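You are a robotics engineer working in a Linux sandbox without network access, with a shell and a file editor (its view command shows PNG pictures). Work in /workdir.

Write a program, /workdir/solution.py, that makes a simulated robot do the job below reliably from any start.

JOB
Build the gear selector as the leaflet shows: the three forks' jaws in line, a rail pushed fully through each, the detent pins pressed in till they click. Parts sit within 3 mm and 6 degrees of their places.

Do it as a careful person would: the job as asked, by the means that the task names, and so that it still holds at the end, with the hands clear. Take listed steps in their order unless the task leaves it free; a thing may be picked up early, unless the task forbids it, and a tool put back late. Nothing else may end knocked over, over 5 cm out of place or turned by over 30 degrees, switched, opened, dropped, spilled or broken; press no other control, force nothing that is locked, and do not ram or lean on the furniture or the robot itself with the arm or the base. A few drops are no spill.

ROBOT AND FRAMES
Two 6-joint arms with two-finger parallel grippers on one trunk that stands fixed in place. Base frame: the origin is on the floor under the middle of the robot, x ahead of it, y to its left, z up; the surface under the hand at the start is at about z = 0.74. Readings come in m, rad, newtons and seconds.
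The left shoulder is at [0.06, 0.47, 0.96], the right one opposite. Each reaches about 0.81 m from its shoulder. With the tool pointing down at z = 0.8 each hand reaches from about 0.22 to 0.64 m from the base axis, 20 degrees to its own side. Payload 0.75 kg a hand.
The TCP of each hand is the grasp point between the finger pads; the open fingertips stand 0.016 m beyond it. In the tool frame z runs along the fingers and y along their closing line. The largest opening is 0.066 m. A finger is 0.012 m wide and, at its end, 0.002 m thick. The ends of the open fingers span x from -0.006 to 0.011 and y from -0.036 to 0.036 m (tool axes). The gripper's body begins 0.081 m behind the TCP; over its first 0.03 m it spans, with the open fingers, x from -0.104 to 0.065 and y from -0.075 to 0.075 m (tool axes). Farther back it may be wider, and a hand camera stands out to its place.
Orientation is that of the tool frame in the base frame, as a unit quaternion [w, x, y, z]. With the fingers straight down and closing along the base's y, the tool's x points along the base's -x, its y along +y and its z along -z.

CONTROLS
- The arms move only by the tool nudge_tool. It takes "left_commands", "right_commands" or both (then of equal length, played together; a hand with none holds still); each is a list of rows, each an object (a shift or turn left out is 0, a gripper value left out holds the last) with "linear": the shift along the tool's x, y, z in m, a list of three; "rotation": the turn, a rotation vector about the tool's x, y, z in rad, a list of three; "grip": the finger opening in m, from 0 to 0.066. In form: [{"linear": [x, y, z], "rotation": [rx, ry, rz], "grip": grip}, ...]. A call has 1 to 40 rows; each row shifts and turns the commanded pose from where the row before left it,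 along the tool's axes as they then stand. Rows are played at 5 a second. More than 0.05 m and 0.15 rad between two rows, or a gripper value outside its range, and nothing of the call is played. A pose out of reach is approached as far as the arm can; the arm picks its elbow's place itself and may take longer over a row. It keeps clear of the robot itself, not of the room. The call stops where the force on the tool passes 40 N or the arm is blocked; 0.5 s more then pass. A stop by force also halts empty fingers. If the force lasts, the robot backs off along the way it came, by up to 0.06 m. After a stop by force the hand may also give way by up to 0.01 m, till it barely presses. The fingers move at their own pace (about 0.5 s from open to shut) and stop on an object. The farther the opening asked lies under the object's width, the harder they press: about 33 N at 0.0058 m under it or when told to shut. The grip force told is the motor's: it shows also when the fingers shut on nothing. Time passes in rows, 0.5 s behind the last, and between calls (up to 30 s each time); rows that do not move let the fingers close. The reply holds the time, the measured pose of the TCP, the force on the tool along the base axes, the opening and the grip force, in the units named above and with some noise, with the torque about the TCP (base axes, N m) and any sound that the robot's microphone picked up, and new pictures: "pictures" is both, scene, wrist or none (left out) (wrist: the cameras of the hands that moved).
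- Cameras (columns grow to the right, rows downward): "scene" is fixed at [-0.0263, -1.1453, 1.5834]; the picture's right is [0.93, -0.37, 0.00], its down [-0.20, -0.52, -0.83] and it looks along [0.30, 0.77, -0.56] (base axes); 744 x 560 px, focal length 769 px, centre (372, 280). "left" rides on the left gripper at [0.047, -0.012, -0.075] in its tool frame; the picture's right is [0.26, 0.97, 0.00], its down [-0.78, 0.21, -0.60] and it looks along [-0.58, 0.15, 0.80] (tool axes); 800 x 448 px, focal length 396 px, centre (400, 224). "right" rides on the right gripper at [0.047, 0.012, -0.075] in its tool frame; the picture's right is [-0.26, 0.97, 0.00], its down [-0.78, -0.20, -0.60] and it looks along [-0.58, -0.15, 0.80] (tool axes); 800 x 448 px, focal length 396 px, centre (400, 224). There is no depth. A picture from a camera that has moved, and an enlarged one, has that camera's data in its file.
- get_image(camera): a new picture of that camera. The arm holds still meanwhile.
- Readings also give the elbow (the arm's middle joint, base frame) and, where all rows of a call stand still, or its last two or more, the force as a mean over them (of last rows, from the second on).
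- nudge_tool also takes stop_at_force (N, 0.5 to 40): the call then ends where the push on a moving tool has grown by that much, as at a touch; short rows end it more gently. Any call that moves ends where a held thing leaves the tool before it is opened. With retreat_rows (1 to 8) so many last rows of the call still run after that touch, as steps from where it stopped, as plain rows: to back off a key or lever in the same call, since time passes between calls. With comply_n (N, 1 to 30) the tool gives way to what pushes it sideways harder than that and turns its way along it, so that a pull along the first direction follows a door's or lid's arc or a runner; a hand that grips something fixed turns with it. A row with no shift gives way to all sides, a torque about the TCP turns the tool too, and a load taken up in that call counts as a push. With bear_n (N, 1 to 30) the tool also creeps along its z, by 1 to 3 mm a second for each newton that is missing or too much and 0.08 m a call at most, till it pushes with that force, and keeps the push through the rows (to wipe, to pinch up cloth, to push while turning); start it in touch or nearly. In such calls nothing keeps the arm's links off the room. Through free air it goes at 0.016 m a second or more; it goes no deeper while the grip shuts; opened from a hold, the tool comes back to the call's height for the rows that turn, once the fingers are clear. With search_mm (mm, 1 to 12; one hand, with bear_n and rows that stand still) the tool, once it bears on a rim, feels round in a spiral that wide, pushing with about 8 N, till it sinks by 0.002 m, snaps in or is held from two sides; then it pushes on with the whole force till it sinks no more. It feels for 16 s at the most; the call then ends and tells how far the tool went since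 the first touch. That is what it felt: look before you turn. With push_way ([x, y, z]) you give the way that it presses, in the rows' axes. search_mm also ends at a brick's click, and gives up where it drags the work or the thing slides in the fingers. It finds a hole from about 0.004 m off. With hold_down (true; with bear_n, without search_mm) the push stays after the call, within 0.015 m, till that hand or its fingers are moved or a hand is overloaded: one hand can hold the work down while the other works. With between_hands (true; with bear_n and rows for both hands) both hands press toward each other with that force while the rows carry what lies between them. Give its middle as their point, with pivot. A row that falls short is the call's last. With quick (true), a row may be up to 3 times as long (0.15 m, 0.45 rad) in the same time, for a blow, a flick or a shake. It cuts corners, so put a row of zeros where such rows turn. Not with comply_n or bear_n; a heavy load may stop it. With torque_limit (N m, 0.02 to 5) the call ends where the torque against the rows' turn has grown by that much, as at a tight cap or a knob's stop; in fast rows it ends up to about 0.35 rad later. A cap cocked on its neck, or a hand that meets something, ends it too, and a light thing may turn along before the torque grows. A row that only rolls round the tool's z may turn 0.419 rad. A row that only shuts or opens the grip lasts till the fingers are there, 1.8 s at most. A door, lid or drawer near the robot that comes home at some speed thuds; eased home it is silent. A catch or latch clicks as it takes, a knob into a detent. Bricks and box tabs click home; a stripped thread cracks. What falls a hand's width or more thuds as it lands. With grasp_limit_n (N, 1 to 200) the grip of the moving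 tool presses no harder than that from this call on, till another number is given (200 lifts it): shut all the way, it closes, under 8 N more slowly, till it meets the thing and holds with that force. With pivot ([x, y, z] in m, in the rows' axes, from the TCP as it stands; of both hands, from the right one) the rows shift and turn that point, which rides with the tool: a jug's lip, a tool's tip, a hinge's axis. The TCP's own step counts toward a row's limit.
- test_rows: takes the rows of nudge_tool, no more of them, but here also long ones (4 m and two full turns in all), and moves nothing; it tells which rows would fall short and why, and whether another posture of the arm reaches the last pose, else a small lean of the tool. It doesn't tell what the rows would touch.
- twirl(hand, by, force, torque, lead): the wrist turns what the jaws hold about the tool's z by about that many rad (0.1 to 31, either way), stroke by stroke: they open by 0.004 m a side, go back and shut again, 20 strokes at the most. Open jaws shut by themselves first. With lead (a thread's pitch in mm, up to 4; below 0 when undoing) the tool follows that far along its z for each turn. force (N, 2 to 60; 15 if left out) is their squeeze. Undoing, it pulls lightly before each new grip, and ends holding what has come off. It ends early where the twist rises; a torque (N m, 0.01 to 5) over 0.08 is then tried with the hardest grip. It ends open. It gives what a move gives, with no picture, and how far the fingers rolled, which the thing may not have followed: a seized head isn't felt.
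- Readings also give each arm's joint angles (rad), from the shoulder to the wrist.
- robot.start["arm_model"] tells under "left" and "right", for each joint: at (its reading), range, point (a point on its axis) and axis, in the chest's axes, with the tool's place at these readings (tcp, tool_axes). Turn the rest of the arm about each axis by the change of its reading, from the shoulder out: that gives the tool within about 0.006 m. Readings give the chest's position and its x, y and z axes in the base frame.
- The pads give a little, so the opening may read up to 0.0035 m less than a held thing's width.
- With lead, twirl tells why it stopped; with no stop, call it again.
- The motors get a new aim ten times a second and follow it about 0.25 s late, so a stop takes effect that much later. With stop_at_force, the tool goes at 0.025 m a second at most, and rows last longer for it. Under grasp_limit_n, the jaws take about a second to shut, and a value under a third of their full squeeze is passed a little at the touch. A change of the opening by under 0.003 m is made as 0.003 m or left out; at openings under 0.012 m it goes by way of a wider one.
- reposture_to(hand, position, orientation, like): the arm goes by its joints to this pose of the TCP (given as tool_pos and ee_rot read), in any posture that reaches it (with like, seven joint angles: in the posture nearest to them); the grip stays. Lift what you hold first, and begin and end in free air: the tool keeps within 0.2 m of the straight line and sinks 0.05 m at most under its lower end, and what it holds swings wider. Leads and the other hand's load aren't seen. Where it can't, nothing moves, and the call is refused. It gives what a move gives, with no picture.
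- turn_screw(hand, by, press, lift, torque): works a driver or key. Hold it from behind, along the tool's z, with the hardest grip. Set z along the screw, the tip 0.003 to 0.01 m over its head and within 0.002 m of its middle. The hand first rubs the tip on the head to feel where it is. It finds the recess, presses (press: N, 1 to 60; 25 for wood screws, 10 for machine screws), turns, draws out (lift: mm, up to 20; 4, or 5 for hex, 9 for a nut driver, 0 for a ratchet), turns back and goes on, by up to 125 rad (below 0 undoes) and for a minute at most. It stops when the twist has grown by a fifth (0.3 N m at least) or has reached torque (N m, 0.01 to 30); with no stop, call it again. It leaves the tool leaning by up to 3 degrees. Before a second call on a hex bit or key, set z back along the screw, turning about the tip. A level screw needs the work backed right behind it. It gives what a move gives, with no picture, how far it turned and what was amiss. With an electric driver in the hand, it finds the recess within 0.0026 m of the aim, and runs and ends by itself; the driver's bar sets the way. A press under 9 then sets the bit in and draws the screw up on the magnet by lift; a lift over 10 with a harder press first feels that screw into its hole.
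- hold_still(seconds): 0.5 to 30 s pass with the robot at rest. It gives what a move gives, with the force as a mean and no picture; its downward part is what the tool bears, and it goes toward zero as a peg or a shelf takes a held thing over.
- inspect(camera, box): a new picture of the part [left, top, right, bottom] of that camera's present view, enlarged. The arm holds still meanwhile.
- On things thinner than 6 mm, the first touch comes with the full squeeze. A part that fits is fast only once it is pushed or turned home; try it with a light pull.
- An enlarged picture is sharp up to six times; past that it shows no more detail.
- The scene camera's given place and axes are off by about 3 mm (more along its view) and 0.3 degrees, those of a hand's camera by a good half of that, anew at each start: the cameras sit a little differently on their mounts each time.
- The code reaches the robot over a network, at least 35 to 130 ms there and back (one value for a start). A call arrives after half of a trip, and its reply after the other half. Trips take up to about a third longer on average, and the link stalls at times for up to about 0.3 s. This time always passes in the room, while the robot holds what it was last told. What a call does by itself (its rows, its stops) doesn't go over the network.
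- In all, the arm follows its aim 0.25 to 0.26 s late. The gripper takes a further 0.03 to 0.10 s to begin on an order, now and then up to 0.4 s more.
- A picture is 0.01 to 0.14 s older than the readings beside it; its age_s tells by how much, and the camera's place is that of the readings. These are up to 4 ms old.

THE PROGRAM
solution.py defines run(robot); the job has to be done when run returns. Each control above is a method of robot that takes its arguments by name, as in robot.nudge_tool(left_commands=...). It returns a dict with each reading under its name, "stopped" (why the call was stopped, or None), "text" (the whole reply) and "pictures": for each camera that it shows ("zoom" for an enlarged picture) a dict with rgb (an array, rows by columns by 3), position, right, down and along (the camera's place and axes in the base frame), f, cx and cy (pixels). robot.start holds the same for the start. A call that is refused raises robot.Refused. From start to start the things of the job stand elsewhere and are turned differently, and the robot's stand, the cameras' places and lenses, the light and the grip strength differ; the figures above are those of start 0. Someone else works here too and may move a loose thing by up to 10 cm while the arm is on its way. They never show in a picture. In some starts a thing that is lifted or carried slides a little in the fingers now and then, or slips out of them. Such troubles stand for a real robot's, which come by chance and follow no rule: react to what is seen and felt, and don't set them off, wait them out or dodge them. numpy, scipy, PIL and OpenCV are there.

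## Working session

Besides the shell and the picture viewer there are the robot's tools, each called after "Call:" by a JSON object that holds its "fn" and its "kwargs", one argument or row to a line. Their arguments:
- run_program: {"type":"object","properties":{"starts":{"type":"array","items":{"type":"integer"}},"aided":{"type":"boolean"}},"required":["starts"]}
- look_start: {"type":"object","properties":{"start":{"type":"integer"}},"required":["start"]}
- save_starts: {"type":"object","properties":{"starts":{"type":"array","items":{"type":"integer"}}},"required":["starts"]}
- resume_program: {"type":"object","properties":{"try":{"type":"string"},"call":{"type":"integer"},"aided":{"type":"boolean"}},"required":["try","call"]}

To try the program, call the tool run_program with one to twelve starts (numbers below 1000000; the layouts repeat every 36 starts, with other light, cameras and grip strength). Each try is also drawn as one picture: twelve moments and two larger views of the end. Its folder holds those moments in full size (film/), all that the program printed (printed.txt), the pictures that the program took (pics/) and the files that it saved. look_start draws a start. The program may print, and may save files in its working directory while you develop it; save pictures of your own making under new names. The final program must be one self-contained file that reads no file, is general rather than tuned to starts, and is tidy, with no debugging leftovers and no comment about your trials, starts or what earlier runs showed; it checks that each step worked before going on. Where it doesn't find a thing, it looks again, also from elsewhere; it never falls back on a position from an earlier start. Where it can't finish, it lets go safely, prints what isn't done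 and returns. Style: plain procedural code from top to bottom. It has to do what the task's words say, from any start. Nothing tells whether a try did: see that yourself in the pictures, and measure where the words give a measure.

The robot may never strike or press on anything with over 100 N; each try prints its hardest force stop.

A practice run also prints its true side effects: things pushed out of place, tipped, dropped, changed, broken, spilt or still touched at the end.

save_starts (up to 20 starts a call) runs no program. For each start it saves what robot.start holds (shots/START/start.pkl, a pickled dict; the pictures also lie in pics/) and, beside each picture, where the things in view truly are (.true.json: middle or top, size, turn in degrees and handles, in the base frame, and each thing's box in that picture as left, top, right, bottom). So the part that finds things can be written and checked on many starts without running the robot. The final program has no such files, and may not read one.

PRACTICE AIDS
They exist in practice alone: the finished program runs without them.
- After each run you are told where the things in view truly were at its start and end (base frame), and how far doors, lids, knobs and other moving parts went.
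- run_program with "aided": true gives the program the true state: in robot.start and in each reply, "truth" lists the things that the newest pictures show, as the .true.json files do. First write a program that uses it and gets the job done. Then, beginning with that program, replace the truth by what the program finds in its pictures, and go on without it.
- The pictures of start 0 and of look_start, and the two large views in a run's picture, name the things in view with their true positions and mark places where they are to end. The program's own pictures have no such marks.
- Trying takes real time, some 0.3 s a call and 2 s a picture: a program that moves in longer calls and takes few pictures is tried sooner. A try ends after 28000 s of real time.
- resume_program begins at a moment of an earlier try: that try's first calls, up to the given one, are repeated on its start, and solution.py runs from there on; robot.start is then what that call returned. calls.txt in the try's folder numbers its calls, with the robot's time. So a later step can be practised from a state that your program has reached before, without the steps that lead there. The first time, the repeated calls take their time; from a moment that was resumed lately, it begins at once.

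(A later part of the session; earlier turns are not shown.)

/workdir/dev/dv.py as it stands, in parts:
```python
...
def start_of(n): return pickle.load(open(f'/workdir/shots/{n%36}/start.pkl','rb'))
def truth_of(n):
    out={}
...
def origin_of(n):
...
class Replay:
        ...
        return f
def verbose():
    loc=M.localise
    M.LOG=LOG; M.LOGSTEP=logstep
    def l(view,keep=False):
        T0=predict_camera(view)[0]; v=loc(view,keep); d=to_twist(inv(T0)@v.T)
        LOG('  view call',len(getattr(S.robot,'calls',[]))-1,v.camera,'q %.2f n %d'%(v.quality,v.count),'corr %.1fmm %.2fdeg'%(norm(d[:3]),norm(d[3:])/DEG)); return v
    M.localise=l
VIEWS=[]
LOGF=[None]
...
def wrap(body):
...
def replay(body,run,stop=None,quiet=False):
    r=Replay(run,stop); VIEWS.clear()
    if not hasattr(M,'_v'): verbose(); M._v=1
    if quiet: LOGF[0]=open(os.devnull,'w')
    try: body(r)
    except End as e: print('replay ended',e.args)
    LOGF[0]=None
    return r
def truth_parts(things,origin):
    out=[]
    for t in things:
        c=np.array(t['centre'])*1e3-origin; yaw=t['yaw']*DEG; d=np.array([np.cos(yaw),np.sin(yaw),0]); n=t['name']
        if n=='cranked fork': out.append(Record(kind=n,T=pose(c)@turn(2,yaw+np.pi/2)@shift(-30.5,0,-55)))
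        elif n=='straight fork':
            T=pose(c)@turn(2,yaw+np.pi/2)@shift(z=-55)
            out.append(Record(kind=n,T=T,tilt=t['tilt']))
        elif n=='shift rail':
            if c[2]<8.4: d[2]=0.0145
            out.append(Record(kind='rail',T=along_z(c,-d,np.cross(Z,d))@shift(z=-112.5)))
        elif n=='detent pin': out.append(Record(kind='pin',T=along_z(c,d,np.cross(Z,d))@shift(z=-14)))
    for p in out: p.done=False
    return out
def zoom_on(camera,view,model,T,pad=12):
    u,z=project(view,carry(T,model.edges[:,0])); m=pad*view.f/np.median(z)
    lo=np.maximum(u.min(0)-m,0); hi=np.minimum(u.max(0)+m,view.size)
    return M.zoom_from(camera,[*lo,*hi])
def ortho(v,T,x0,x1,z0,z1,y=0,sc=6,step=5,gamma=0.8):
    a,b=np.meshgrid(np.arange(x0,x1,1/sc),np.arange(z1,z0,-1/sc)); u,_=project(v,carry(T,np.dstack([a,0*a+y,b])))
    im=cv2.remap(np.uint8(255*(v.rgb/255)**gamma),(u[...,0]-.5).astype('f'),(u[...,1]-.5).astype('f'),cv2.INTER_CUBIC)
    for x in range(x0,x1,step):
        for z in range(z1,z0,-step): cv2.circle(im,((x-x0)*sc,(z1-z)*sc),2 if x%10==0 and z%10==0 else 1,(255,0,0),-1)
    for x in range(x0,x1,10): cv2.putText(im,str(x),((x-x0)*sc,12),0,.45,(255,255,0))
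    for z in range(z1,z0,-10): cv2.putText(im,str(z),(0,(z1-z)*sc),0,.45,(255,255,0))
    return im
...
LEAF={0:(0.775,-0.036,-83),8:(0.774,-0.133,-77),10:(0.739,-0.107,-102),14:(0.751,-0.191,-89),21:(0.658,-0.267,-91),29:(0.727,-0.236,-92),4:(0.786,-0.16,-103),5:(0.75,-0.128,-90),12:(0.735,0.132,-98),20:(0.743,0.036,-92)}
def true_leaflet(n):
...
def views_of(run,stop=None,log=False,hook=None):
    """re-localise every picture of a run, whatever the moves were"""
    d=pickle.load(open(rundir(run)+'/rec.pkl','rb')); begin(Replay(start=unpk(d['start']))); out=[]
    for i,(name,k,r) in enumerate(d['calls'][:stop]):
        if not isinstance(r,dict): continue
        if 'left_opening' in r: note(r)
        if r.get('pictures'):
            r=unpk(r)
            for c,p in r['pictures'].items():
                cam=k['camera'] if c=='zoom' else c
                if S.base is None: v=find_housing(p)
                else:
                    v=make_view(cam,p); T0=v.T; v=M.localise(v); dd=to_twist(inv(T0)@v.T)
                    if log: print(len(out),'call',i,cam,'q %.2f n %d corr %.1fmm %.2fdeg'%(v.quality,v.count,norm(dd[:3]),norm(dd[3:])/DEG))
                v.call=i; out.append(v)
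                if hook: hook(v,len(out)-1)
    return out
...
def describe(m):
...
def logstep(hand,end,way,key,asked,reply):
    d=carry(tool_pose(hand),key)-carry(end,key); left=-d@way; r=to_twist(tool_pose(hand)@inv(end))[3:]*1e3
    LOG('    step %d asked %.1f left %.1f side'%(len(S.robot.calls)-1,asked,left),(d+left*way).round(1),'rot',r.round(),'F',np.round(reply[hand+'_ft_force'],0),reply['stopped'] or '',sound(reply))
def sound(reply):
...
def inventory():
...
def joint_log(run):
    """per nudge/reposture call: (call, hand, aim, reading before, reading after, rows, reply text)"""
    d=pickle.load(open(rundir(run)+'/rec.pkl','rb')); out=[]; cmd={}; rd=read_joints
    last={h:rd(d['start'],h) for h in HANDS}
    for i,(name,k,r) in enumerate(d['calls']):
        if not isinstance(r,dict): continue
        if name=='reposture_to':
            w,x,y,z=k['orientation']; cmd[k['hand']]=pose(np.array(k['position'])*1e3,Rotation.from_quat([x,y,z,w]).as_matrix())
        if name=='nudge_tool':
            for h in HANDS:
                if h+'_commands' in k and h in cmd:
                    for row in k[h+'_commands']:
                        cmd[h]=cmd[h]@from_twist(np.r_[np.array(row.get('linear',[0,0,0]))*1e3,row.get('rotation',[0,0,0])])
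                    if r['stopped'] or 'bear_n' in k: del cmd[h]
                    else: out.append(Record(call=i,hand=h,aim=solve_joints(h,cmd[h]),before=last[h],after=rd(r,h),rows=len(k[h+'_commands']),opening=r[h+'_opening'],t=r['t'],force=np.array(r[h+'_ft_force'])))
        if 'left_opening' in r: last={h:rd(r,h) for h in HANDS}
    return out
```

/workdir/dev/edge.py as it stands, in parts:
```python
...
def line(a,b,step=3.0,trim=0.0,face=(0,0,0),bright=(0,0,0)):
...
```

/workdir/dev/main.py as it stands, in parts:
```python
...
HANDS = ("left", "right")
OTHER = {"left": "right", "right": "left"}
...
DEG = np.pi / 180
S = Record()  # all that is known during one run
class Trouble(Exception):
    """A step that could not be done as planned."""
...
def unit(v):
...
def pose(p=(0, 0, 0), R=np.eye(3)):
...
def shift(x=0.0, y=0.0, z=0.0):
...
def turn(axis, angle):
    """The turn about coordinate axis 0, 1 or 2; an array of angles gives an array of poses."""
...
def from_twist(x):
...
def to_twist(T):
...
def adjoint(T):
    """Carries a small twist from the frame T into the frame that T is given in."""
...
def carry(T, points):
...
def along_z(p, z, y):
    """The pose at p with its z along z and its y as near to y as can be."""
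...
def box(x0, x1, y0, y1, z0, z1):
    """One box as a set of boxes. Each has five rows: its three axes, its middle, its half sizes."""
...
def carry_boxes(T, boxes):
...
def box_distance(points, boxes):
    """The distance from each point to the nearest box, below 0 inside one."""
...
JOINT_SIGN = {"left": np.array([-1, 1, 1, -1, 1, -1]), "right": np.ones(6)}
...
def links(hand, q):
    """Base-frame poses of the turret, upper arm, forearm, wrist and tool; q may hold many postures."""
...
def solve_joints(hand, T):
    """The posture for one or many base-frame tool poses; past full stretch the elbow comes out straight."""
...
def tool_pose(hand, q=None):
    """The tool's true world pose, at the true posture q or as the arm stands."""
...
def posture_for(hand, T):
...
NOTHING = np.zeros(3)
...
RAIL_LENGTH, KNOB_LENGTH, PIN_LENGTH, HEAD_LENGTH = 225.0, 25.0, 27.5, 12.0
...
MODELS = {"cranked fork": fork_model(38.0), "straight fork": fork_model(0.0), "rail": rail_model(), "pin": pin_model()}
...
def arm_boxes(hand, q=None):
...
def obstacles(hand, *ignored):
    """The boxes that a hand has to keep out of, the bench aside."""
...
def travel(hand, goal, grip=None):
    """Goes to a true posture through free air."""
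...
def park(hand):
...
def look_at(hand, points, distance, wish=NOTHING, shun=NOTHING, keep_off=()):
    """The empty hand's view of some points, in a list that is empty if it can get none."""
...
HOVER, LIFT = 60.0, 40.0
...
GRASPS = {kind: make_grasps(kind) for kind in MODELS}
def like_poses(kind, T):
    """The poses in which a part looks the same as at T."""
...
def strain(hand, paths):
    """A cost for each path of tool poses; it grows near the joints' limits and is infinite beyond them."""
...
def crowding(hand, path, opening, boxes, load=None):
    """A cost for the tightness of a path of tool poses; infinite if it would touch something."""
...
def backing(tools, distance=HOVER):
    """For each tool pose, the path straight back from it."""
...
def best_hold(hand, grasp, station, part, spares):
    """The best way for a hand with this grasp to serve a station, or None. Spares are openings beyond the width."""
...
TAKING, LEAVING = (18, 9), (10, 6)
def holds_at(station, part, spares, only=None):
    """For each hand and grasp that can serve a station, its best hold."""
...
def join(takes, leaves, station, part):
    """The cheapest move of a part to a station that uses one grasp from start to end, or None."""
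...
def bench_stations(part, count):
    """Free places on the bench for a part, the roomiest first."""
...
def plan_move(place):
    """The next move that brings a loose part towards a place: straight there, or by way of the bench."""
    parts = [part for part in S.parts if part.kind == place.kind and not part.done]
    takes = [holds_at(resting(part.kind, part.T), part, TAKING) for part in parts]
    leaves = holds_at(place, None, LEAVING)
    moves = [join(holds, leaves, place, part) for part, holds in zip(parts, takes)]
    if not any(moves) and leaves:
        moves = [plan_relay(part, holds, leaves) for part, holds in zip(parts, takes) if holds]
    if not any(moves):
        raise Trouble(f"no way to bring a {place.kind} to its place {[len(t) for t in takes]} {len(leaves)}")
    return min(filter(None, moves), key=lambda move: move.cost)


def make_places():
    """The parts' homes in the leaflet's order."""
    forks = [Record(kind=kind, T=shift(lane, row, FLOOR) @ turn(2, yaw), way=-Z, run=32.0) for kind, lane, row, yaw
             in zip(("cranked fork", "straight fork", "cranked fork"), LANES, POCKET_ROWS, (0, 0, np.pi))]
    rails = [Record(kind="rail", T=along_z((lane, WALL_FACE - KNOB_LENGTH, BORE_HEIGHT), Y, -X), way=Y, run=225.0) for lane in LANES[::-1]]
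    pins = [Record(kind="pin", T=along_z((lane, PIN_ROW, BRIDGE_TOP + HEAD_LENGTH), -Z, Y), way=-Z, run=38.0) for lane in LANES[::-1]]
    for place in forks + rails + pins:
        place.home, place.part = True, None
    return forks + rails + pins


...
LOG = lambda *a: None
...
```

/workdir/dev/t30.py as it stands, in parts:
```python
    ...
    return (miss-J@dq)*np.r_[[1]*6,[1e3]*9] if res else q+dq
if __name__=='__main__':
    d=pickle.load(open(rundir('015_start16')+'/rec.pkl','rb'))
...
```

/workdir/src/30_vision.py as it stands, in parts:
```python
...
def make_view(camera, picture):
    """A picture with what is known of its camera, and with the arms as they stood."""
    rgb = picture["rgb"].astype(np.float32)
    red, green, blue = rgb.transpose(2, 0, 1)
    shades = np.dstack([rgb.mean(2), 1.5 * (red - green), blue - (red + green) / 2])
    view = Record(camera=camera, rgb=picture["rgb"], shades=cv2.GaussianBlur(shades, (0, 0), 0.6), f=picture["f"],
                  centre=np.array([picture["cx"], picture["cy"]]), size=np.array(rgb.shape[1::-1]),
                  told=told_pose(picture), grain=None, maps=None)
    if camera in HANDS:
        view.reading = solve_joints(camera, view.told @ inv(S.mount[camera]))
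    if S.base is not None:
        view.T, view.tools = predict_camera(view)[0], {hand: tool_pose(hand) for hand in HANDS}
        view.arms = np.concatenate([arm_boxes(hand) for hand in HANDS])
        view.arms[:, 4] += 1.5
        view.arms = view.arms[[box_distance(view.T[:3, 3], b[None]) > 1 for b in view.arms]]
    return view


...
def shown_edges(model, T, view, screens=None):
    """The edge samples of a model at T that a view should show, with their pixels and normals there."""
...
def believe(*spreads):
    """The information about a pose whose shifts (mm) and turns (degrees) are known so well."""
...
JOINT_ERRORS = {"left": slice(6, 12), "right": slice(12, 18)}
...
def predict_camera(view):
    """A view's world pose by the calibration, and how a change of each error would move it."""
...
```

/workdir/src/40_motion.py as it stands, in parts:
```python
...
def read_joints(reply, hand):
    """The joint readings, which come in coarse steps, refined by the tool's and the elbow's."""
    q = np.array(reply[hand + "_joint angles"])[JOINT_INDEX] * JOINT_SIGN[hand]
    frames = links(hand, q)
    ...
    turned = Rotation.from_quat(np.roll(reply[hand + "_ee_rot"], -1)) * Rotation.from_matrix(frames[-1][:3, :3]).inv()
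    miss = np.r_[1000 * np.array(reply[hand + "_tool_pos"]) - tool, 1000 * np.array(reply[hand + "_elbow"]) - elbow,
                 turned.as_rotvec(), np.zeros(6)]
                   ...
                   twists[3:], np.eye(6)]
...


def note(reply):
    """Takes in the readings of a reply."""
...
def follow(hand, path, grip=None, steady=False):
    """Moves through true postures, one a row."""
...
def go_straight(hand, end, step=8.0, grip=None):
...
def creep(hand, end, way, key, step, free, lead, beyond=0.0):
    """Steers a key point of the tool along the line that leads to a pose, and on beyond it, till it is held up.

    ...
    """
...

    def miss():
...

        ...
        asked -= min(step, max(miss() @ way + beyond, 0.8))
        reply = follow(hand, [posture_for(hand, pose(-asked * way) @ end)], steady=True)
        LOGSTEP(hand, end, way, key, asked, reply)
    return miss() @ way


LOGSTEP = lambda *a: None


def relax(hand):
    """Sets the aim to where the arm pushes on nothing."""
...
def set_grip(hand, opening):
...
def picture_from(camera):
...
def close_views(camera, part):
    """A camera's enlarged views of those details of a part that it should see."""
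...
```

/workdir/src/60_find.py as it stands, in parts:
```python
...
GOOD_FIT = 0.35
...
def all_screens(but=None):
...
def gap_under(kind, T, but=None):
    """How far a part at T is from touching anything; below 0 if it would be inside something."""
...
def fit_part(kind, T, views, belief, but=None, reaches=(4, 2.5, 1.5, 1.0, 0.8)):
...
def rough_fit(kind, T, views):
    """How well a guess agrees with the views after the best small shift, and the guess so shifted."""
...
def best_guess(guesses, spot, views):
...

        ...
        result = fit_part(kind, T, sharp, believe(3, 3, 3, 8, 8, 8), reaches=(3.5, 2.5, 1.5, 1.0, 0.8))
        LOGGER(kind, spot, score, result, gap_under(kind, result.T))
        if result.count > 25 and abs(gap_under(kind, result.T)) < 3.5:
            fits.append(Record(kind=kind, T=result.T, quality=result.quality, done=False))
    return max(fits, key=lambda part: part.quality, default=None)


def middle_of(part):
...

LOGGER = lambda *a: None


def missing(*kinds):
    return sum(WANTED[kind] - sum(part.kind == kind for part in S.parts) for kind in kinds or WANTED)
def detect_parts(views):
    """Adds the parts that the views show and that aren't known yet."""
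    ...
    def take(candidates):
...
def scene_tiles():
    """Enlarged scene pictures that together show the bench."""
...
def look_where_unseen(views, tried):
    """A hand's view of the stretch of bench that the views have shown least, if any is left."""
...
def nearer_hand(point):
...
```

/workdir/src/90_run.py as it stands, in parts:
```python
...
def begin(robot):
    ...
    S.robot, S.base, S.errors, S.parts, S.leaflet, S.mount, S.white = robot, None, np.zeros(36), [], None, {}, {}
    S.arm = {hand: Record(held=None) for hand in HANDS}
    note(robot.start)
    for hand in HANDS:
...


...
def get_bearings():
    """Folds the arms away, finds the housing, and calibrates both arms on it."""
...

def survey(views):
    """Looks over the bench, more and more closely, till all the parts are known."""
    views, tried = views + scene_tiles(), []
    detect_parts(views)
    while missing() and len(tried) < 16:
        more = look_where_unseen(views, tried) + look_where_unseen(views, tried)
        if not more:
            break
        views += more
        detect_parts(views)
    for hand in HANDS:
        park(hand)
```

```bash
cd /workdir; python - <<'EOF'
import re
def sub(f,a,b,cnt=1):
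    s=open(f).read(); assert a in s,(f,a); open(f,'w').write(s.replace(a,b,cnt))
sub('src/30_vision.py','''view.T, view.tools = predict_camera(view)[0], {hand: tool_pose(hand) for hand in HANDS}''','''view.T, view.readings = predict_camera(view)[0], {hand: arm.reading for hand, arm in S.arm.items()}''')
sub('src/40_motion.py','''        reply = follow(hand, [posture_for(hand, pose(-asked * way) @ end)], steady=True)
        LOGSTEP(hand, end, way, key, asked, reply)
    return miss() @ way


LOGSTEP = lambda *a: None
''','''        follow(hand, [posture_for(hand, pose(-asked * way) @ end)], steady=True)
    return miss() @ way
''')
sub('src/60_find.py','''        LOGGER(kind, spot, score, result, gap_under(kind, result.T))
''','')
sub('src/60_find.py','''LOGGER = lambda *a: None


''','')
sub('src/60_find.py','''Record(kind=kind, T=result.T, quality=result.quality, done=False)''','''Record(kind=kind, T=result.T, quality=result.quality, done=False, exact=False, plain=0, clicked=False)''')
sub('src/70_plan.py',''' to its place {[len(t) for t in takes]} {len(leaves)}")''',''' to its place")''')
sub('src/70_plan.py','''        place.home, place.part = True, None''','''        place.home = True''')
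EOF
cat > src/80_steps.py <<'EOF'
# -------------------------------------------------------------------------------------------- close looks

LEAST_FIT = 0.22


def offset(A, B):
    """How far apart two poses are, in mm and in degrees."""
    twist = to_twist(inv(A) @ B)
    return norm(twist[:3]), norm(twist[3:]) / DEG


def forget(part):
    S.parts = [p for p in S.parts if p is not part]
    S.last_seen = middle_of(part)


def doubt_about(part, information):
    """The largest error at either end of a part that some information leaves, and its direction."""
    model, covariance = MODELS[part.kind], inv(information + believe(3, 3, 3, 4, 4, 4))
    slopes = [np.c_[np.eye(3), np.cross(point, np.eye(3))] for point in (model.key, 2 * model.middle - model.key)]
    doubts, ways = max((np.linalg.eigh(J @ covariance @ J.T) for J in slopes), key=lambda pair: pair[0][-1])
    return np.sqrt(doubts[-1]), part.T[:3, :3] @ ways[:, -1]


def look_close(hand, part, shun, keep_off=()):
    """An empty hand's enlarged views of a part, from across the shunned line."""
    edges = MODELS[part.kind].edges
    points = carry(part.T, edges[np.linspace(0, len(edges) - 1, 14).astype(int), 0])
    distance = 170 + np.ptp(points, axis=0).max() / 2
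    return close_views(hand, part) if look_at(hand, points, distance, shun=shun, keep_off=keep_off, but=part) else []


def refit(part, views, newest, belief):
    """Fits a resting part anew; forgets it if the views, or so many of the newest, don't show it there."""
    starts = [part.T] + [part.T @ shift(z=20) @ turn(1, np.pi)] * (part.kind == "pin" and not part.exact)
    result = max((fit_part(part.kind, T, views, belief, part) for T in starts), key=lambda r: r.quality)
    found, sought = result.found[len(views) - newest:].sum(), result.sought[len(views) - newest:].sum()
    if (result.count > 12 and result.quality < LEAST_FIT) or (sought > 12 and found < LEAST_FIT * sought):
        forget(part)
        raise Trouble(f"the {part.kind} isn't where it was")
    part.T = result.T
    return result


def examine(part):
    """Finds exactly how a resting part lies, with the scene camera and as many looks by hand as that takes."""
    part.exact, part.plain = False, 0
    for hand in HANDS:
        park(hand)
    views, shun = close_views("scene", part), unit(middle_of(part) - S.scene.T[:3, 3])
    hand = nearer_hand(middle_of(part))
    for _ in range(3):
        fresh = look_close(hand, part, shun)
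        if not fresh:
            park(hand)
            hand = OTHER[hand]
            continue
        views += fresh
        doubt, shun = doubt_about(part, refit(part, views, len(fresh), believe(3, 3, 3, 4, 4, 4)).information)
        if doubt < 0.4:
            break
    part.exact = True


def measure_held(hand, keep_off):
    """Finds how the held part sits in the fingers, with as many views as that takes."""
    part = S.arm[hand].held
    into_tool = adjoint(inv(part.grasp))
    belief = into_tool.T @ believe(4, 0.8, 4, 1.5, 8, 1.5) @ into_tool
    views = close_views(hand, part) + close_views("scene", part)
    for looks in range(4):
        tool = tool_pose(hand)
        for view in views:
            view.T = tool @ inv(tool_pose(hand, view.readings[hand] + S.errors[JOINT_ERRORS[hand]])) @ view.T
            view.readings[hand] = S.arm[hand].reading
        result = fit_part(part.kind, part.T, views, belief, part)
        if looks and result.quality < GOOD_FIT:
            slid = [tool @ shift(3 + x, 0, 9 + z) @ turn(1, a * DEG) @ shift(-3, 0, -9) @ inv(part.grasp)
                    for x, z, a in product((-8, 0, 8), (-8, 0, 8), range(-40, 41, 4))]
            best = sorted((rough_fit(part.kind, T, views) for T in slid), key=lambda entry: -entry[0])[:4]
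            result = max([result] + [fit_part(part.kind, T, views, belief, part) for _, _, T in best], key=lambda r: r.quality)
        if result.quality > GOOD_FIT or (looks == 3 and result.quality > LEAST_FIT):
            part.T, part.grasp = result.T, inv(result.T) @ tool
        doubt, shun = doubt_about(part, belief + result.information)
        if looks == 3 or (looks and result.quality > GOOD_FIT and doubt < 0.35):
            break
        views += look_close(OTHER[hand], part, shun, keep_off)
    if result.quality < LEAST_FIT:
        raise Trouble(f"can't see how the {part.kind} sits in the fingers")


# ------------------------------------------------------------------------------------------------- steps

ENTRY = {"cranked fork": 8.0, "straight fork": 8.0, "rail": RAIL_LENGTH - KNOB_LENGTH, "pin": PIN_LENGTH - HEAD_LENGTH}


def withdraw(hand):
    """Takes a hand out of a tight spot, the way it came in."""
    arm = S.arm[hand]
    if arm.way_out is not None:
        way_out, arm.way_out = arm.way_out, None
        go_straight(hand, way_out, 6.0)


def take_hold(part, hold):
    """Brings the open fingers round a part, with a last look on the way, and shuts them on it."""
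    hand, arm, grasp = hold.hand, S.arm[hold.hand], hold.grasp.T
    park(OTHER[hand])
    part.T, part.plain = hold.T, 0
    travel(hand, posture_for(hand, part.T @ grasp @ shift(z=-HOVER)), hold.opening)
    views = close_views(hand, part)
    refit(part, views, len(views), believe(1.2, 1.2, 1.2, 1.5, 1.5, 1.5))
    part.exact, end = False, part.T @ grasp
    distance, angle = offset(hold.T @ grasp, end)
    if distance > 3.5 or angle > 6:
        raise Trouble(f"the {part.kind} lies otherwise than planned")
    arm.way_out = end @ shift(z=-HOVER)
    go_straight(hand, end @ shift(z=-36))
    if creep(hand, end, end[:3, 2], 8 * Z, 4.0, 8, 4.0) > 2.5:
        raise Trouble(f"something is in the way to the {part.kind}")
    if not -4.5 < set_grip(hand, 0) - hold.grasp.width < 1.5:
        set_grip(hand, hold.opening)
        raise Trouble(f"the fingers didn't close well on the {part.kind}")
    part.grasp, arm.held = grasp, part


def check_hold(hand):
    arm = S.arm[hand]
    if arm.held is not None and arm.opening < 2:
        part, arm.held = arm.held, None
        forget(part)
        raise Trouble(f"the {part.kind} has slipped out of the fingers")


def let_go(hand, opening):
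    arm = S.arm[hand]
    relax(hand)
    set_grip(hand, opening)
    arm.held, arm.way_out = None, tool_pose(hand) @ shift(z=-HOVER)
    withdraw(hand)


def feed_in(hand, hold, station):
    """Moves the held part along its station's way till it is there; tells whether it got there."""
    part = S.arm[hand].held
    short = hold.grasp.short if station.home else 0
    end, key = hold.T @ part.grasp, carry(inv(part.grasp), MODELS[part.kind].key)
    entry = ENTRY[part.kind] - short if station.home else 0
    S.arm[hand].way_out = pose((short - station.run) * station.way) @ end
    go_straight(hand, S.arm[hand].way_out)
    if station.home:
        creep(hand, pose(-(entry + 3) * station.way) @ end, station.way, key, 3.0, 0, 5.0)
    step, lead = (6.0, 12.0) if entry > 30 else (2.0, 5.0) if station.home else (4.0, 5.0)
    left = creep(hand, end, station.way, key, step, entry + 2, lead, 0 if short else 2.5)
    check_hold(hand)
    return left < (2.5 if station.home else 6)


def set_down(hold, station):
    """Carries the held part to a station, feeds it in and lets it go."""
    hand = hold.hand
    part = S.arm[hand].held
    short = hold.grasp.short if station.home else 0
    travel(hand, posture_for(hand, pose((short - station.run) * station.way) @ hold.T @ part.grasp))
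    for _ in range(3):
        check_hold(hand)
        measure_held(hand, [arm_boxes(hand, q) for q in posture_for(hand, backing(hold.T @ part.grasp))[::2]])
        distance, angle = offset(hold.grasp.T, part.grasp)
        if distance > 3.5 or angle > 7:
            hold = best_hold(hand, grasp_now(part, hold.grasp), station, part, LEAVING)
            if hold is None:
                raise Trouble(f"the {part.kind} has slid too far in the fingers")
            return set_down(hold, station)
        if feed_in(hand, hold, station):
            let_go(hand, hold.opening)
            examine(part)
            return
        withdraw(hand)
    raise Trouble(f"the {part.kind} doesn't go in")


def grasp_now(part, planned):
    """The grasp that a held part has come to be held in."""
    slid = part.grasp[2, 3] - planned.T[2, 3]
    return Record(T=part.grasp, width=planned.width, cost=0, short=planned.short + slid * (part.kind == "rail" and planned.short > 0))


def make_move(move):
    hand = move.take.hand
    take_hold(move.part, move.take)
    S.arm[hand].way_out, S.arm[hand].planned_grasp = shift(z=LIFT) @ tool_pose(hand), move.take.grasp
    withdraw(hand)
    check_hold(hand)
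    set_down(move.leave, move.station)


def push_rail(part, place):
    """Takes a rail that is partly in by its knob and pushes it on till the knob meets the wall."""
    knob = [(hand, k) for hand in HANDS for k, grasp in enumerate(GRASPS["rail"]) if grasp.short == 0]
    hold = min(holds_at(place, part, LEAVING, knob).values(), key=lambda hold: hold.cost, default=None)
    if hold is None:
        raise Trouble("no way to take a rail by its knob")
    hand, end = hold.hand, hold.T @ hold.grasp.T
    take_hold(part, Record(hand=hand, grasp=hold.grasp, opening=hold.grasp.width + TAKING[0],
                           T=along_z(part.T[:3, 3], part.T[:3, 2], hold.T[:3, 1])))
    try:
        out = (end[:3, 3] - tool_pose(hand)[:3, 3]) @ Y
        go_straight(hand, shift(y=-out) @ end, 2.0)
        creep(hand, end, Y, NOTHING, 5.0, np.inf, 16.0, 3)
    finally:
        let_go(hand, hold.opening)
    examine(part)


def press_pin(part, place):
    """Presses a pin that stands in its hole with the shut fingertips till it clicks."""
    leans = [(0, 0)] + list(product((10 * DEG, 20 * DEG), np.arange(8) * 45 * DEG))
    tools = np.array([pose(place.T[:3, 3]) @ turn(2, bearing) @ turn(1, np.pi + lean) @ turn(2, roll) @ shift(-3, 0, -16)
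                      for (lean, bearing), roll in product(leans, np.arange(12) * 30 * DEG)])
    paths = np.array([shift(z=rise) for rise in (0, 10, 25, 45)]) @ tools[:, None]
    options = sorted((cost + 20 * (1 + path[0, 2, 2]), hand, k) for hand in HANDS
                     for k, (cost, path) in enumerate(zip(strain(hand, paths), paths)) if cost < np.inf)
    cost, hand, k = min(((cost + crowding(hand, paths[k], 0, obstacles(hand, part)), hand, k) for cost, hand, k in options[:60]),
                        default=(np.inf, None, None))
    if cost == np.inf:
        raise Trouble("no way to press a pin")
    arm, top = S.arm[hand], part.T[2, 3] - place.T[2, 3]
    travel(hand, posture_for(hand, paths[k, -1]), 0)
    picture_from(hand)
    arm.way_out = paths[k, -1]
    creep(hand, tools[k], -Z, 16 * Z, 3.0, top + 3, 6.0, 2)
    arm.synced = False
    reply = note(S.robot.nudge_tool(**{hand + "_commands": [{}] * 15}, bear_n=28, push_way=list(-tools[k, 2, :3])))
    note(S.robot.nudge_tool(**{hand + "_commands": [{"linear": list(0.012 * tools[k, 2, :3])}] * 5}))
    withdraw(hand)
    part.T = place.T if part.clicked or "click" in reply["text"] else part.T
    examine(part)


EOF
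python - <<'EOF'
s=open('/workdir/src/90_run.py').read()
s=s.replace('''    S.arm = {hand: Record(held=None) for hand in HANDS}
''','''    S.arm, S.last_seen = {hand: Record(held=None, way_out=None) for hand in HANDS}, None
''')
i=s.index('def survey(views)')
s=s[:i]+'''def survey(views):
    """Looks over the bench, more and more closely, till all the parts are known."""
    views, tried = views + scene_tiles(), []
    if S.last_seen is not None:
        hand, spot = nearer_hand(S.last_seen), S.last_seen * (1, 1, 0)
        for wish in (Z - 0.6 * X, Z + 0.7 * Y, Z - 0.7 * Y):
            if look_at(hand, spot, 320, wish):
                views.append(picture_from(hand))
    S.last_seen = None
    detect_parts(views)
    while missing() and len(tried) < 16:
        more = look_where_unseen(views, tried) + look_where_unseen(views, tried)
        if not more:
            break
        views += more
        detect_parts(views)
    for hand in HANDS:
        park(hand)


def check_bench():
    """Examines anew any part that the scene camera shows less plainly than it did the last time."""
    views = scene_tiles()
    for part in list(S.parts):
        result = fit_part(part.kind, part.T, views, believe(0.5, 0.5, 0.5, 0.5, 0.5, 0.5), part, (1.0, 0.8))
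        was, part.plain = part.plain, result.quality
        if result.count > 15 and result.quality < 0.6 * was:
            examine(part)


def shortfall(part, place):
    """How far a part still has to go along its way into a place, or None if it isn't on that way."""
    if part.kind != place.kind:
        return None
    model = MODELS[part.kind]
    gap = place.T[:3, 3] - part.T[:3, 3]
    if model.round:
        mouth = carry(inv(part.T), carry(place.T, model.key) - ENTRY[part.kind] * place.way)
        entered = norm(mouth[:2]) < 4.5 and 0 < mouth[2] < model.key[2] - 2 and part.T[:3, 2] @ place.way > 0.93
    else:
        entered = norm(gap) < 2.5 and min(offset(T, place.T)[1] for T in like_poses(part.kind, part.T)) < 4
    return gap @ place.way if entered else None


def open_places():
    """The places that aren't filled yet, in the leaflet's order, each with the part that is on its way in."""
    found = []
    for part in S.parts:
        part.done = any(shortfall(part, place) is not None for place in PLACES)
    for place in PLACES:
        part = next((part for part in S.parts if shortfall(part, place) is not None), None)
        if part is None or shortfall(part, place) > SEATED[place.kind]:
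            found.append((place, part))
    return found


SEATED = {"cranked fork": 2.5, "straight fork": 2.5, "rail": 1.5, "pin": 1.2}
PLACES = make_places()


def work_on(place, part):
    """Does the next thing that a place needs."""
    if part is not None:
        (push_rail if place.kind == "rail" else press_pin)(part, place)
        return
    move = plan_move(place)
    if not move.part.exact:
        before = move.part.T = move.take.T
        examine(move.part)
        distance, angle = offset(before, move.part.T)
        if distance > 1.2 or angle > 2.5:
            return
        move.take.T = move.part.T
    make_move(move)


def tidy_up():
    """Gets both hands into the open, empty and parked; a part still held is laid on the bench."""
    for hand in HANDS:
        withdraw(hand)
    for hand in sorted(HANDS, key=lambda hand: S.arm[hand].held is not None):
        check_hold(hand)
        part = S.arm[hand].held
        if part is not None:
            grasp = grasp_now(part, S.arm[hand].planned_grasp)
            holds = ((best_hold(hand, grasp, station, part, LEAVING), station) for station in bench_stations(part, 250))
            hold, station = next((pair for pair in holds if pair[0] is not None), (None, None))
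            if hold is None:
                raise Trouble(f"no place to lay the {part.kind} down")
            set_down(hold, station)
        park(hand)


def run(robot):
    begin(robot)
    survey(get_bearings())
    troubles = 0
    while troubles < 8:
        try:
            tidy_up()
            check_bench()
            if S.last_seen is not None:
                survey([])
            to_do = open_places()
            if not to_do:
                break
            work_on(*to_do[0])
        except (Trouble, robot.Refused) as trouble:
            print("trouble:", trouble)
            troubles += 1
    print("left to do:", [place.kind for place, _ in open_places()])
'''
open('/workdir/src/90_run.py','w').write(s)

s=open('/workdir/dev/dv.py').read()
i=s.index('def verbose():'); j=s.index('VIEWS=[]')
s=s[:i]+'''def ncall(): return len(getattr(S.robot,'calls',[])) if not hasattr(S.robot,'i') else S.robot.i
D6=np.array([1,1,1,57.3,57.3,57.3])
def verbose():
    if hasattr(M,'_v'): return
    M._v=1
    def patch(name,after=None,before=None):
        f=getattr(M,name)
        def g(*a,**k):
            fr=sys._getframe(1); pre=before(fr,*a,**k) if before else None
            try: r=f(*a,**k)
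            except Trouble as e:
                if not hasattr(e,'told'): e.told=1; LOG('TROUBLE in',name,ncall(),e)
                raise
            if after: after(fr,pre,r,*a,**k)
            return r
        setattr(M,name,g)
    def loc(fr,T0,v,*a,**k):
        d=to_twist(inv(T0)@v.T); LOG('  view call',ncall()-1,v.camera,'q %.2f n %d'%(v.quality,v.count),'corr %.1fmm %.2fdeg'%(norm(d[:3]),norm(d[3:])/DEG))
    patch('localise',loc,lambda fr,v,**k: predict_camera(v)[0])
    def fol(fr,pre,reply,hand,*a,**k):
        if fr.f_code.co_name=='creep': L=fr.f_locals; logstep(hand,L['end'],L['way'],L['key'],L['asked'],reply)
        elif sound(reply): LOG('  SOUND',ncall()-1,sound(reply))
    patch('follow',fol)
    def fp(fr,pre,r,kind,T,views,belief,but=None,*a,**k):
        who=fr.f_code.co_name
        if who=='<genexpr>': who=fr.f_back.f_code.co_name
        if who in('refit','measure_held'):
            d=to_twist(inv(but.T)@r.T) if who=='refit' else to_twist(inv(tool_pose(fr.f_locals['hand']))@r.T@but.grasp)
            LOG(' ',who,ncall(),kind,'q %.2f n %d doubt %.2f'%(r.quality,r.count,doubt_about(but,r.information+belief)[0]),(d*D6).round(1),' '.join('%s%.2f'%(v.camera[0],f/max(s,1)) for v,f,s in zip(views,r.found,r.sought)))
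        if who=='check_bench' and r.quality<0.75*but.plain: LOG('  bench',kind,'q %.2f n %d was %.2f'%(r.quality,r.count,but.plain))
    patch('fit_part',fp)
    patch('survey',lambda *a,**k: inventory(),lambda *a,**k: LOG('SURVEY',ncall()))
    patch('make_move',None,lambda fr,m: LOG('MOVE',ncall(),describe(m),'cpu %d'%time.process_time()))
    for n in('push_rail','press_pin'): patch(n,None,lambda fr,*a,n=n: LOG(n.upper(),ncall()))
    def ex(fr,pre,r,part):
        near=min((p for p in PLACES if p.kind==part.kind),key=lambda p: norm(p.T[:3,3]-part.T[:3,3]))
        LOG(' examined',ncall(),part.kind,middle_of(part).round(1),part.T[:3,2].round(3),'short',shortfall(part,near),(part.T[:3,3]-near.T[:3,3]).round(1) if shortfall(part,near) is not None else '')
    patch('examine',ex)
    patch('set_grip',lambda fr,pre,r,hand,o: LOG(' grip',ncall()-1,hand,o,'->',round(r,1)))
    patch('creep',lambda fr,pre,r,*a,**k: LOG(' crept',ncall()-1,fr.f_code.co_name,'left %.1f'%r))
    for n in('plan_move','tidy_up','take_hold','set_down','check_bench','work_on'): patch(n)
'''+s[j:]
s=s.replace("    if not hasattr(M,'_v'): verbose(); M._v=1\n","    verbose()\n")
i=s.index('def zoom_on'); j=s.index('def ortho')
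s=s[:i]+s[j:]
s=s.replace("for p in out: p.done=False","for p in out: p.done=p.clicked=p.exact=False; p.plain=0; p.quality=1")
s=s.replace("%(len(S.robot.calls)-1,asked,left)","%(ncall()-1,asked,left)")
open('/workdir/dev/dv.py','w').write(s)
EOF
cat > solution.py <<'EOF'
import sys; sys.path.insert(0,'/workdir/dev')
import dv
run=dv.wrap(dv.M.run)
EOF
dev/build.sh; python -c "
import sys; sys.path.insert(0,'dev'); import dv; dv.verbose(); print('ok')"; python -m pyflakes dev/main.py 2>/dev/null | head
```

```text
ok
```

Call:
{"fn": "run_program", "kwargs": {
  "starts": [2,16]
}}

```text
start 2: the program crashed; ended at 5 s after 3 calls; force stops 0; side effects: none; picture: runs/019_start2/film.png
truly, at the start (base frame, m): cranked fork middle [0.555, 0.175, 0.799], turned 0.0 degrees; straight fork middle [0.374, -0.104, 0.795], turned -35.0 degrees; cranked fork middle [0.615, 0.175, 0.799], turned 0.0 degrees; shift rail middle [0.558, -0.331, 0.762], turned -90.0 degrees; shift rail middle [0.554, -0.199, 0.747], turned -172.0 degrees; shift rail middle [0.642, -0.331, 0.762], turned -90.0 degrees; detent pin middle [0.34, 0.076, 0.749], turned 105.0 degrees; detent pin middle [0.317, 0.019, 0.749], turned 90.0 degrees; detent pin middle [0.413, 0.321, 0.749], turned -153.0 degrees
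truly, at the end (base frame, m): cranked fork middle [0.555, 0.175, 0.799], turned 0.0 degrees; straight fork middle [0.374, -0.104, 0.795], turned -35.0 degrees; cranked fork middle [0.615, 0.175, 0.799], turned 0.0 degrees; shift rail middle [0.558, -0.331, 0.762], turned -90.0 degrees; shift rail middle [0.554, -0.199, 0.747], turned -172.0 degrees; shift rail middle [0.642, -0.331, 0.762], turned -90.0 degrees; detent pin middle [0.34, 0.076, 0.749], turned 105.0 degrees; detent pin middle [0.317, 0.019, 0.749], turned 90.0 degrees; detent pin middle [0.413, 0.321, 0.749], turned -153.0 degrees
Traceback (most recent call last):
  File "/workdir/dev/dv.py", line 108, in run
    try: body(r)
         ~~~~^^^
  File "/workdir/dev/main.py", line 1854, in run
    survey(get_bearings())
           ~~~~~~~~~~~~^^
  File "/workdir/dev/main.py", line 1740, in get_bearings
    S.scene = find_housing(S.robot.get_image(camera="scene")["pictures"]["scene"])
              ~~~~~~~~~~~~^^^^^^^^^^^^^^^^^^^^^^^^^^^^^^^^^^^^^^^^^^^^^^^^^^^^^^^^
  File "/workdir/dev/main.py", line 630, in find_housing
    return localise(make_view("scene", picture))
  File "/workdir/dev/dv.py", line 72, in g
    if after: after(fr,pre,r,*a,**k)
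              ~~~~~^^^^^^^^^^^^^^^^^
  File "/workdir/dev/dv.py", line 76, in loc
    d=to_twist(inv(T0)@v.T); LOG('  view call',ncall()-1,v.camera,'q %.2f n %d'%(v.quality,v.count),'corr %.1fmm %.2fdeg'%(norm(d[:3]),norm(d[3:])/DEG))
                                               ~~~~~~~^~
TypeError: unsupported operand type(s) for -: 'function' and 'int'

start 16: the program crashed; ended at 5 s after 3 calls; force stops 0; side effects: none; picture: runs/019_start16/film.png
truly, at the start (base frame, m): cranked fork middle [0.505, 0.125, 0.799], turned 0.0 degrees; straight fork middle [0.454, 0.253, 0.795], turned -4.0 degrees; cranked fork middle [0.565, 0.125, 0.799], turned 0.0 degrees; shift rail middle [0.366, -0.246, 0.756], turned 135.0 degrees; shift rail middle [0.591, -0.249, 0.757], turned 91.0 degrees; shift rail middle [0.68, -0.438, 0.747], turned -156.0 degrees; detent pin middle [0.585, 0.204, 0.749], turned -69.0 degrees; detent pin middle [0.297, 0.056, 0.749], turned -137.0 degrees; detent pin middle [0.564, -0.101, 0.749], turned 92.0 degrees
truly, at the end (base frame, m): cranked fork middle [0.505, 0.125, 0.799], turned 0.0 degrees; straight fork middle [0.454, 0.253, 0.795], turned -4.0 degrees; cranked fork middle [0.565, 0.125, 0.799], turned 0.0 degrees; shift rail middle [0.366, -0.246, 0.756], turned 135.0 degrees; shift rail middle [0.591, -0.249, 0.757], turned 91.0 degrees; shift rail middle [0.68, -0.438, 0.747], turned -156.0 degrees; detent pin middle [0.585, 0.204, 0.749], turned -69.0 degrees; detent pin middle [0.297, 0.056, 0.749], turned -137.0 degrees; detent pin middle [0.564, -0.101, 0.749], turned 92.0 degrees
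Traceback (most recent call last):
  File "/workdir/dev/dv.py", line 108, in run
    try: body(r)
         ~~~~^^^
  File "/workdir/dev/main.py", line 1854, in run
    survey(get_bearings())
           ~~~~~~~~~~~~^^
  File "/workdir/dev/main.py", line 1740, in get_bearings
    S.scene = find_housing(S.robot.get_image(camera="scene")["pictures"]["scene"])
              ~~~~~~~~~~~~^^^^^^^^^^^^^^^^^^^^^^^^^^^^^^^^^^^^^^^^^^^^^^^^^^^^^^^^
  File "/workdir/dev/main.py", line 630, in find_housing
    return localise(make_view("scene", picture))
  File "/workdir/dev/dv.py", line 72, in g
    if after: after(fr,pre,r,*a,**k)
              ~~~~~^^^^^^^^^^^^^^^^^
  File "/workdir/dev/dv.py", line 76, in loc
    d=to_twist(inv(T0)@v.T); LOG('  view call',ncall()-1,v.camera,'q %.2f n %d'%(v.quality,v.count),'corr %.1fmm %.2fdeg'%(norm(d[:3]),norm(d[3:])/DEG))
                                               ~~~~~~~^~
TypeError: unsupported operand type(s) for -: 'function' and 'int'
```

```bash
cd /workdir; python - <<'EOF'
s=open('/workdir/dev/dv.py').read()
s=s.replace("if not hasattr(S.robot,'i') else S.robot.i","if 'i' not in vars(S.robot) else S.robot.i")
open('/workdir/dev/dv.py','w').write(s)
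EOF
cat > dev/mock.py <<'EOF'
"""kinematic stand-in for the robot: checks logic, plans, routes and viewpoints without physics or pictures"""
from dv import *
import copy,traceback
class Mock:
    class Refused(Exception): pass
    def __init__(s,n):
        s.n=n; s.start=start_of(n); s.calls=[]; s.W=pose(-origin_of(n)); s.parts=truth_parts(truth_of(n),origin_of(n))
        s.q={h:read_joints(s.start,h) for h in HANDS}; s.cmd={h:links(h,s.q[h])[-1] for h in HANDS}; s.open={h:66. for h in HANDS}; s.held={}; s.pics=0; s.t=0
    def reply(s,text=''):
        s.calls.append(0); r=dict(stopped=None,text=text,pictures={},t=s.t)
        for h in HANDS:
            f=links(h,s.q[h]); r[h+'_joint angles']=np.insert(s.q[h]*JOINT_SIGN[h],2,0); r[h+'_tool_pos']=f[-1][:3,3]/1e3; r[h+'_elbow']=f[2][:3,3]/1e3
            r[h+'_ee_rot']=np.roll(Rotation.from_matrix(f[-1][:3,:3]).as_quat(),1); r[h+'_opening']=s.open[h]/1e3; r[h+'_ft_force']=[0,0,0]; r[h+'_torque']=[0,0,0]
        return r
    def tool(s,h): return s.W@links(h,s.q[h])[-1]
    def move(s,h):
        s.q[h]=solve_joints(h,s.cmd[h])
        if h in s.held: p,g=s.held[h]; p.T=s.tool(h)@inv(g)
    def reposture_to(s,hand,position,orientation,like):
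        s.cmd[hand]=pose(np.array(position)*1e3,Rotation.from_quat(np.roll(orientation,-1)).as_matrix()); s.move(hand); s.t+=2; return s.reply()
    def hold_still(s,seconds): s.t+=seconds; return s.reply()
    def nudge_tool(s,**k):
        text=''
        for h in HANDS:
            for row in k.get(h+'_commands',[]):
                assert norm(row.get('linear',0))<=.05 and norm(row.get('rotation',0))<=.15,row
                s.cmd[h]=s.cmd[h]@from_twist(np.r_[np.array(row.get('linear',[0,0,0]))*1e3,row.get('rotation',[0,0,0])]); s.move(h); s.t+=.2
                if 'grip' in row: s.grip(h,row['grip']*1e3)
            if 'bear_n' in k and h+'_commands' in k:
                for p in s.parts:
                    for pl in PLACES[6:]:
                        if shortfall(p,pl) is not None and norm(carry(s.tool(h),16*Z)-pl.T[:3,3])<9: p.T=pl.T; text='click'
        s.t+=.5; return s.reply(text)
    def grip(s,h,o):
        assert 0<=o<=66
        if o<1 and h not in s.held:
            g,p=min(((norm((inv(p.T@g.T)@s.tool(h)-np.eye(4))*[30,30,30,1]),g,p) for p in s.parts for g in GRASPS[p.kind]),key=lambda e:e[0])[1:]
            pad=carry(s.tool(h),np.array([3,0,9.]))
            p=min(s.parts,key=lambda p: box_distance(pad,carry_boxes(p.T,MODELS[p.kind].boxes)))
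            if box_distance(pad,carry_boxes(p.T,MODELS[p.kind].boxes))<3:
                s.held[h]=(p,inv(p.T)@s.tool(h)); s.open[h]=WIDTH[0]-.5; return
        if h in s.held and o>1:
            p,_=s.held.pop(h); pl=min((pl for pl in PLACES if pl.kind==p.kind),key=lambda pl:norm(pl.T[:3,3]-p.T[:3,3])); gap=(pl.T[:3,3]-p.T[:3,3])
            if norm(gap)<5 and gap@pl.way<0: p.T=pose(gap)@p.T
            elif p.T[2,3]<18: p.T=shift(z=max(0,-carry(p.T,MODELS[p.kind].edges[:,0])[:,2].min()))@p.T
        if h not in s.held: s.open[h]=o
    def pic(s,c):
        s.pics+=1; p=dict(s.start['pictures'][c])
        if c in HANDS:
            T=links(c,s.q[c])[-1]@S.mount[c]; p.update(position=T[:3,3]/1e3,right=T[:3,0],down=T[:3,1],along=T[:3,2])
        return p
    def get_image(s,camera): s.calls.append(0); return dict(pictures={camera:s.pic(camera)})
    def inspect(s,camera,box):
        s.calls.append(0); p=s.pic(camera); k=p['rgb'].shape[1]/(box[2]-box[0]); assert box[0]>=0 and box[1]>=0 and box[2]<=p['rgb'].shape[1] and box[3]<=p['rgb'].shape[0]
        p.update(f=p['f']*k,cx=(p['cx']-box[0])*k,cy=(p['cy']-box[1])*k); return dict(pictures=dict(zoom=p))
WIDTH=[0]
def install():
    M.lag=lambda *a: np.zeros(6)
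    def loc(v,keep=False): v.quality,v.count=1,100; return v
    M.localise=loc; M.balance_white=lambda v:None; M.calibrate=lambda:None
    def fh(p): S.base=S.first_base=S.robot.W; S.fixes=[]; return M.make_view('scene',p)
    M.find_housing=fh
    def fl(v):
        for t in truth_of(S.robot.n):
            if t['name']=='leaflet': LEAF[S.robot.n%36]=(t['centre'][0],t['centre'][1],t['yaw'])
        return true_leaflet(S.robot.n) if S.robot.n%36 in LEAF else pose(np.array([660,-100,740])-origin_of(S.robot.n))
    M.find_leaflet=fl
    def det(views):
        for p in S.robot.parts:
            if not any(q.kind==p.kind and norm(middle_of(p)-middle_of(q))<5 for q in S.parts) and missing(p.kind): S.parts.append(copy.copy(p))
    M.detect_parts=det
    def fp(kind,T,views,belief,but=None,reaches=None):
        m=MODELS[kind]; p=min((p for p in S.robot.parts if p.kind==kind),key=lambda p:norm(middle_of(p)-carry(T,m.middle)))
        U=along_z(p.T[:3,3],p.T[:3,2],T[:3,1]) if m.round else min(like_poses(kind,p.T),key=lambda U:offset(U,T)[1])
        ok=offset(U,T)[0]<8; info=np.zeros((6,6)); sought=[]
        for v in views:
            sh=shown_edges(m,U,v,np.concatenate([all_screens(but),v.arms])); sought.append(sh.weight.sum())
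            if len(sh.points)>=8:
                into=inv(v.T)@U; ins=carry(into,sh.points); flat=ins[:,:2]/ins[:,2:]
                sl=v.f/ins[:,2:]*np.c_[sh.normals,-(sh.normals*flat).sum(1)]@into[:3,:3]; J=np.c_[sl,np.cross(sh.points,sl),np.c_[sh.normals,sh.outward]*sh.scale[:,None]]
                w=sh.weight*.5; w*=min(1,40/max(w.sum(),1))/(.25+(.25*sh.scale)**2); A=J.T@(J*w[:,None])
                info+=A[:6,:6]-A[:6,6:]@np.linalg.solve(A[6:,6:]+np.diag(np.array([.35,.35,.15])**-2),A[6:,:6])
        sought=np.array(sought); q=.5 if ok else .1
        return Record(T=U if ok else T,information=info,found=q*sought,sought=sought,count=sought.sum(),quality=q*(sought.sum()>0))
    M.fit_part=fp
    th=M.take_hold
    def t(part,hold): WIDTH[0]=hold.grasp.width; return th(part,hold)
    M.take_hold=t
    verbose()
if __name__=='__main__':
    install()
    for n in map(int,sys.argv[1:]):
        LOGF[0]=open(f'/workdir/tmp/mock{n}.txt','w'); r=Mock(n); t0=time.process_time(); out=[]
        M.print=lambda *a: out.append(' '.join(map(str,a)))
        try: M.run(r)
        except Exception: out.append(traceback.format_exc(limit=-3))
        moves=[l for l in open(f'/workdir/tmp/mock{n}.txt') if l.startswith('MOVE')]
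        print(n,'cpu %d calls %d pics %d t %d moves %d'%(time.process_time()-t0,len(r.calls),r.pics,r.t,len(moves)),' | '.join(dict.fromkeys(out)),flush=True)
EOF
export OMP_NUM_THREADS=1 OPENBLAS_NUM_THREADS=1; cd dev; (python mock.py 2 & python mock.py 16; wait) 2>&1 | tail -30
```

```text
2 cpu 42 calls 1110 pics 337 t 1438 moves 10 left to do: []
16 cpu 51 calls 581 pics 179 t 749 moves 6 trouble: no free way for the left arm | left to do: ['rail', 'rail', 'pin', 'pin', 'pin']
```

```bash
cd /workdir/dev; export OMP_NUM_THREADS=1 OPENBLAS_NUM_THREADS=1; tail -12 ../tmp/mock16.txt | cut -c1-200; grep -v "view call\|step" ../tmp/mock16.txt | grep -n -B6 -m1 TROUBLE | cut -c1-200; (nohup python mock.py $(seq 0 35) > ../tmp/mockall.txt 2>&1 &)
```

```text
    step 576 asked 4.0 left 4.0 side [-0.1  0.  -0. ] rot [-0. -0. -0.] F [0 0 0]  
    step 577 asked 0.0 left -0.0 side [-0.1  0.  -0. ] rot [-0. -0. -0.] F [0 0 0]  
 crept 577 feed_in left -0.0
 grip 579 right 22 -> 22.0
TROUBLE in examine 581 no free way for the left arm
TROUBLE in tidy_up 581 no free way for the left arm
TROUBLE in tidy_up 581 no free way for the left arm
TROUBLE in tidy_up 581 no free way for the left arm
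TROUBLE in tidy_up 581 no free way for the left arm
TROUBLE in tidy_up 581 no free way for the left arm
TROUBLE in tidy_up 581 no free way for the left arm
TROUBLE in tidy_up 581 no free way for the left arm
97-  measure_held 536 rail q 0.50 n 283 doubt 0.55 [-0.  0. -0.  0.  0.  0.] r0.50 s0.50 l0.50 l0.50
98-  measure_held 541 rail q 0.50 n 434 doubt 0.48 [-0.  0. -0.  0.  0.  0.] r0.50 s0.50 l0.50 l0.50 l0.50 l0.50
99-  measure_held 546 rail q 0.50 n 586 doubt 0.45 [-0.  0. -0.  0.  0.  0.] r0.50 s0.50 l0.50 l0.50 l0.50 l0.50 l0.50 l0.50
100- crept 554 feed_in left -0.0
101- crept 577 feed_in left -0.0
102- grip 579 right 22 -> 22.0
103:TROUBLE in examine 581 no free way for the left arm
```

Call:
{"fn": "run_program", "kwargs": {
  "starts": [2]
}}

```text
start 2: the program ran to its end; ended at 1484 s after 845 calls; force stops 1, the hardest at 40 N; side effects: none; picture: runs/020_start2/film.png
truly, at the start (base frame, m): cranked fork middle [0.555, 0.175, 0.799], turned 0.0 degrees; straight fork middle [0.374, -0.104, 0.795], turned -35.0 degrees; cranked fork middle [0.615, 0.175, 0.799], turned 0.0 degrees; shift rail middle [0.558, -0.331, 0.762], turned -90.0 degrees; shift rail middle [0.554, -0.199, 0.747], turned -172.0 degrees; shift rail middle [0.642, -0.331, 0.762], turned -90.0 degrees; detent pin middle [0.34, 0.076, 0.749], turned 105.0 degrees; detent pin middle [0.317, 0.019, 0.749], turned 90.0 degrees; detent pin middle [0.413, 0.321, 0.749], turned -153.0 degrees
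truly, at the end (base frame, m): cranked fork middle [0.463, -0.038, 0.815], turned -90.0 degrees; straight fork middle [0.47, -0.08, 0.815], turned 90.0 degrees; cranked fork middle [0.477, -0.122, 0.815], turned 90.0 degrees; shift rail middle [0.558, -0.331, 0.762], turned -90.0 degrees; shift rail middle [0.507, -0.09, 0.779], turned -89.0 degrees; shift rail middle [0.642, -0.331, 0.762], turned -90.0 degrees; detent pin middle [0.34, 0.076, 0.749], turned 105.0 degrees; detent pin middle [0.317, 0.019, 0.749], turned 90.0 degrees; detent pin middle [0.413, 0.321, 0.749], turned -153.0 degrees; leaflet middle [0.811, 0.018, 0.873], turned -99.0 degrees
trouble: the right arm was stopped: stopped in row 9 (right hand): the held thing left the tool; the commanded pose is now the measured one
trouble: the cranked fork has slipped out of the fingers
trouble: the cranked fork doesn't go in
trouble: something is in the way to the rail
trouble: the right arm was stopped: stopped in row 2 (right hand): the force on the tool passed its limit at 40 N (the readings are from after the stop); the commanded pose is now the measured one
trouble: the rail lies otherwise than planned
trouble: something is in the way to the rail
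trouble: something is in the way to the rail
left to do: ['rail', 'rail', 'rail', 'pin', 'pin', 'pin']
```

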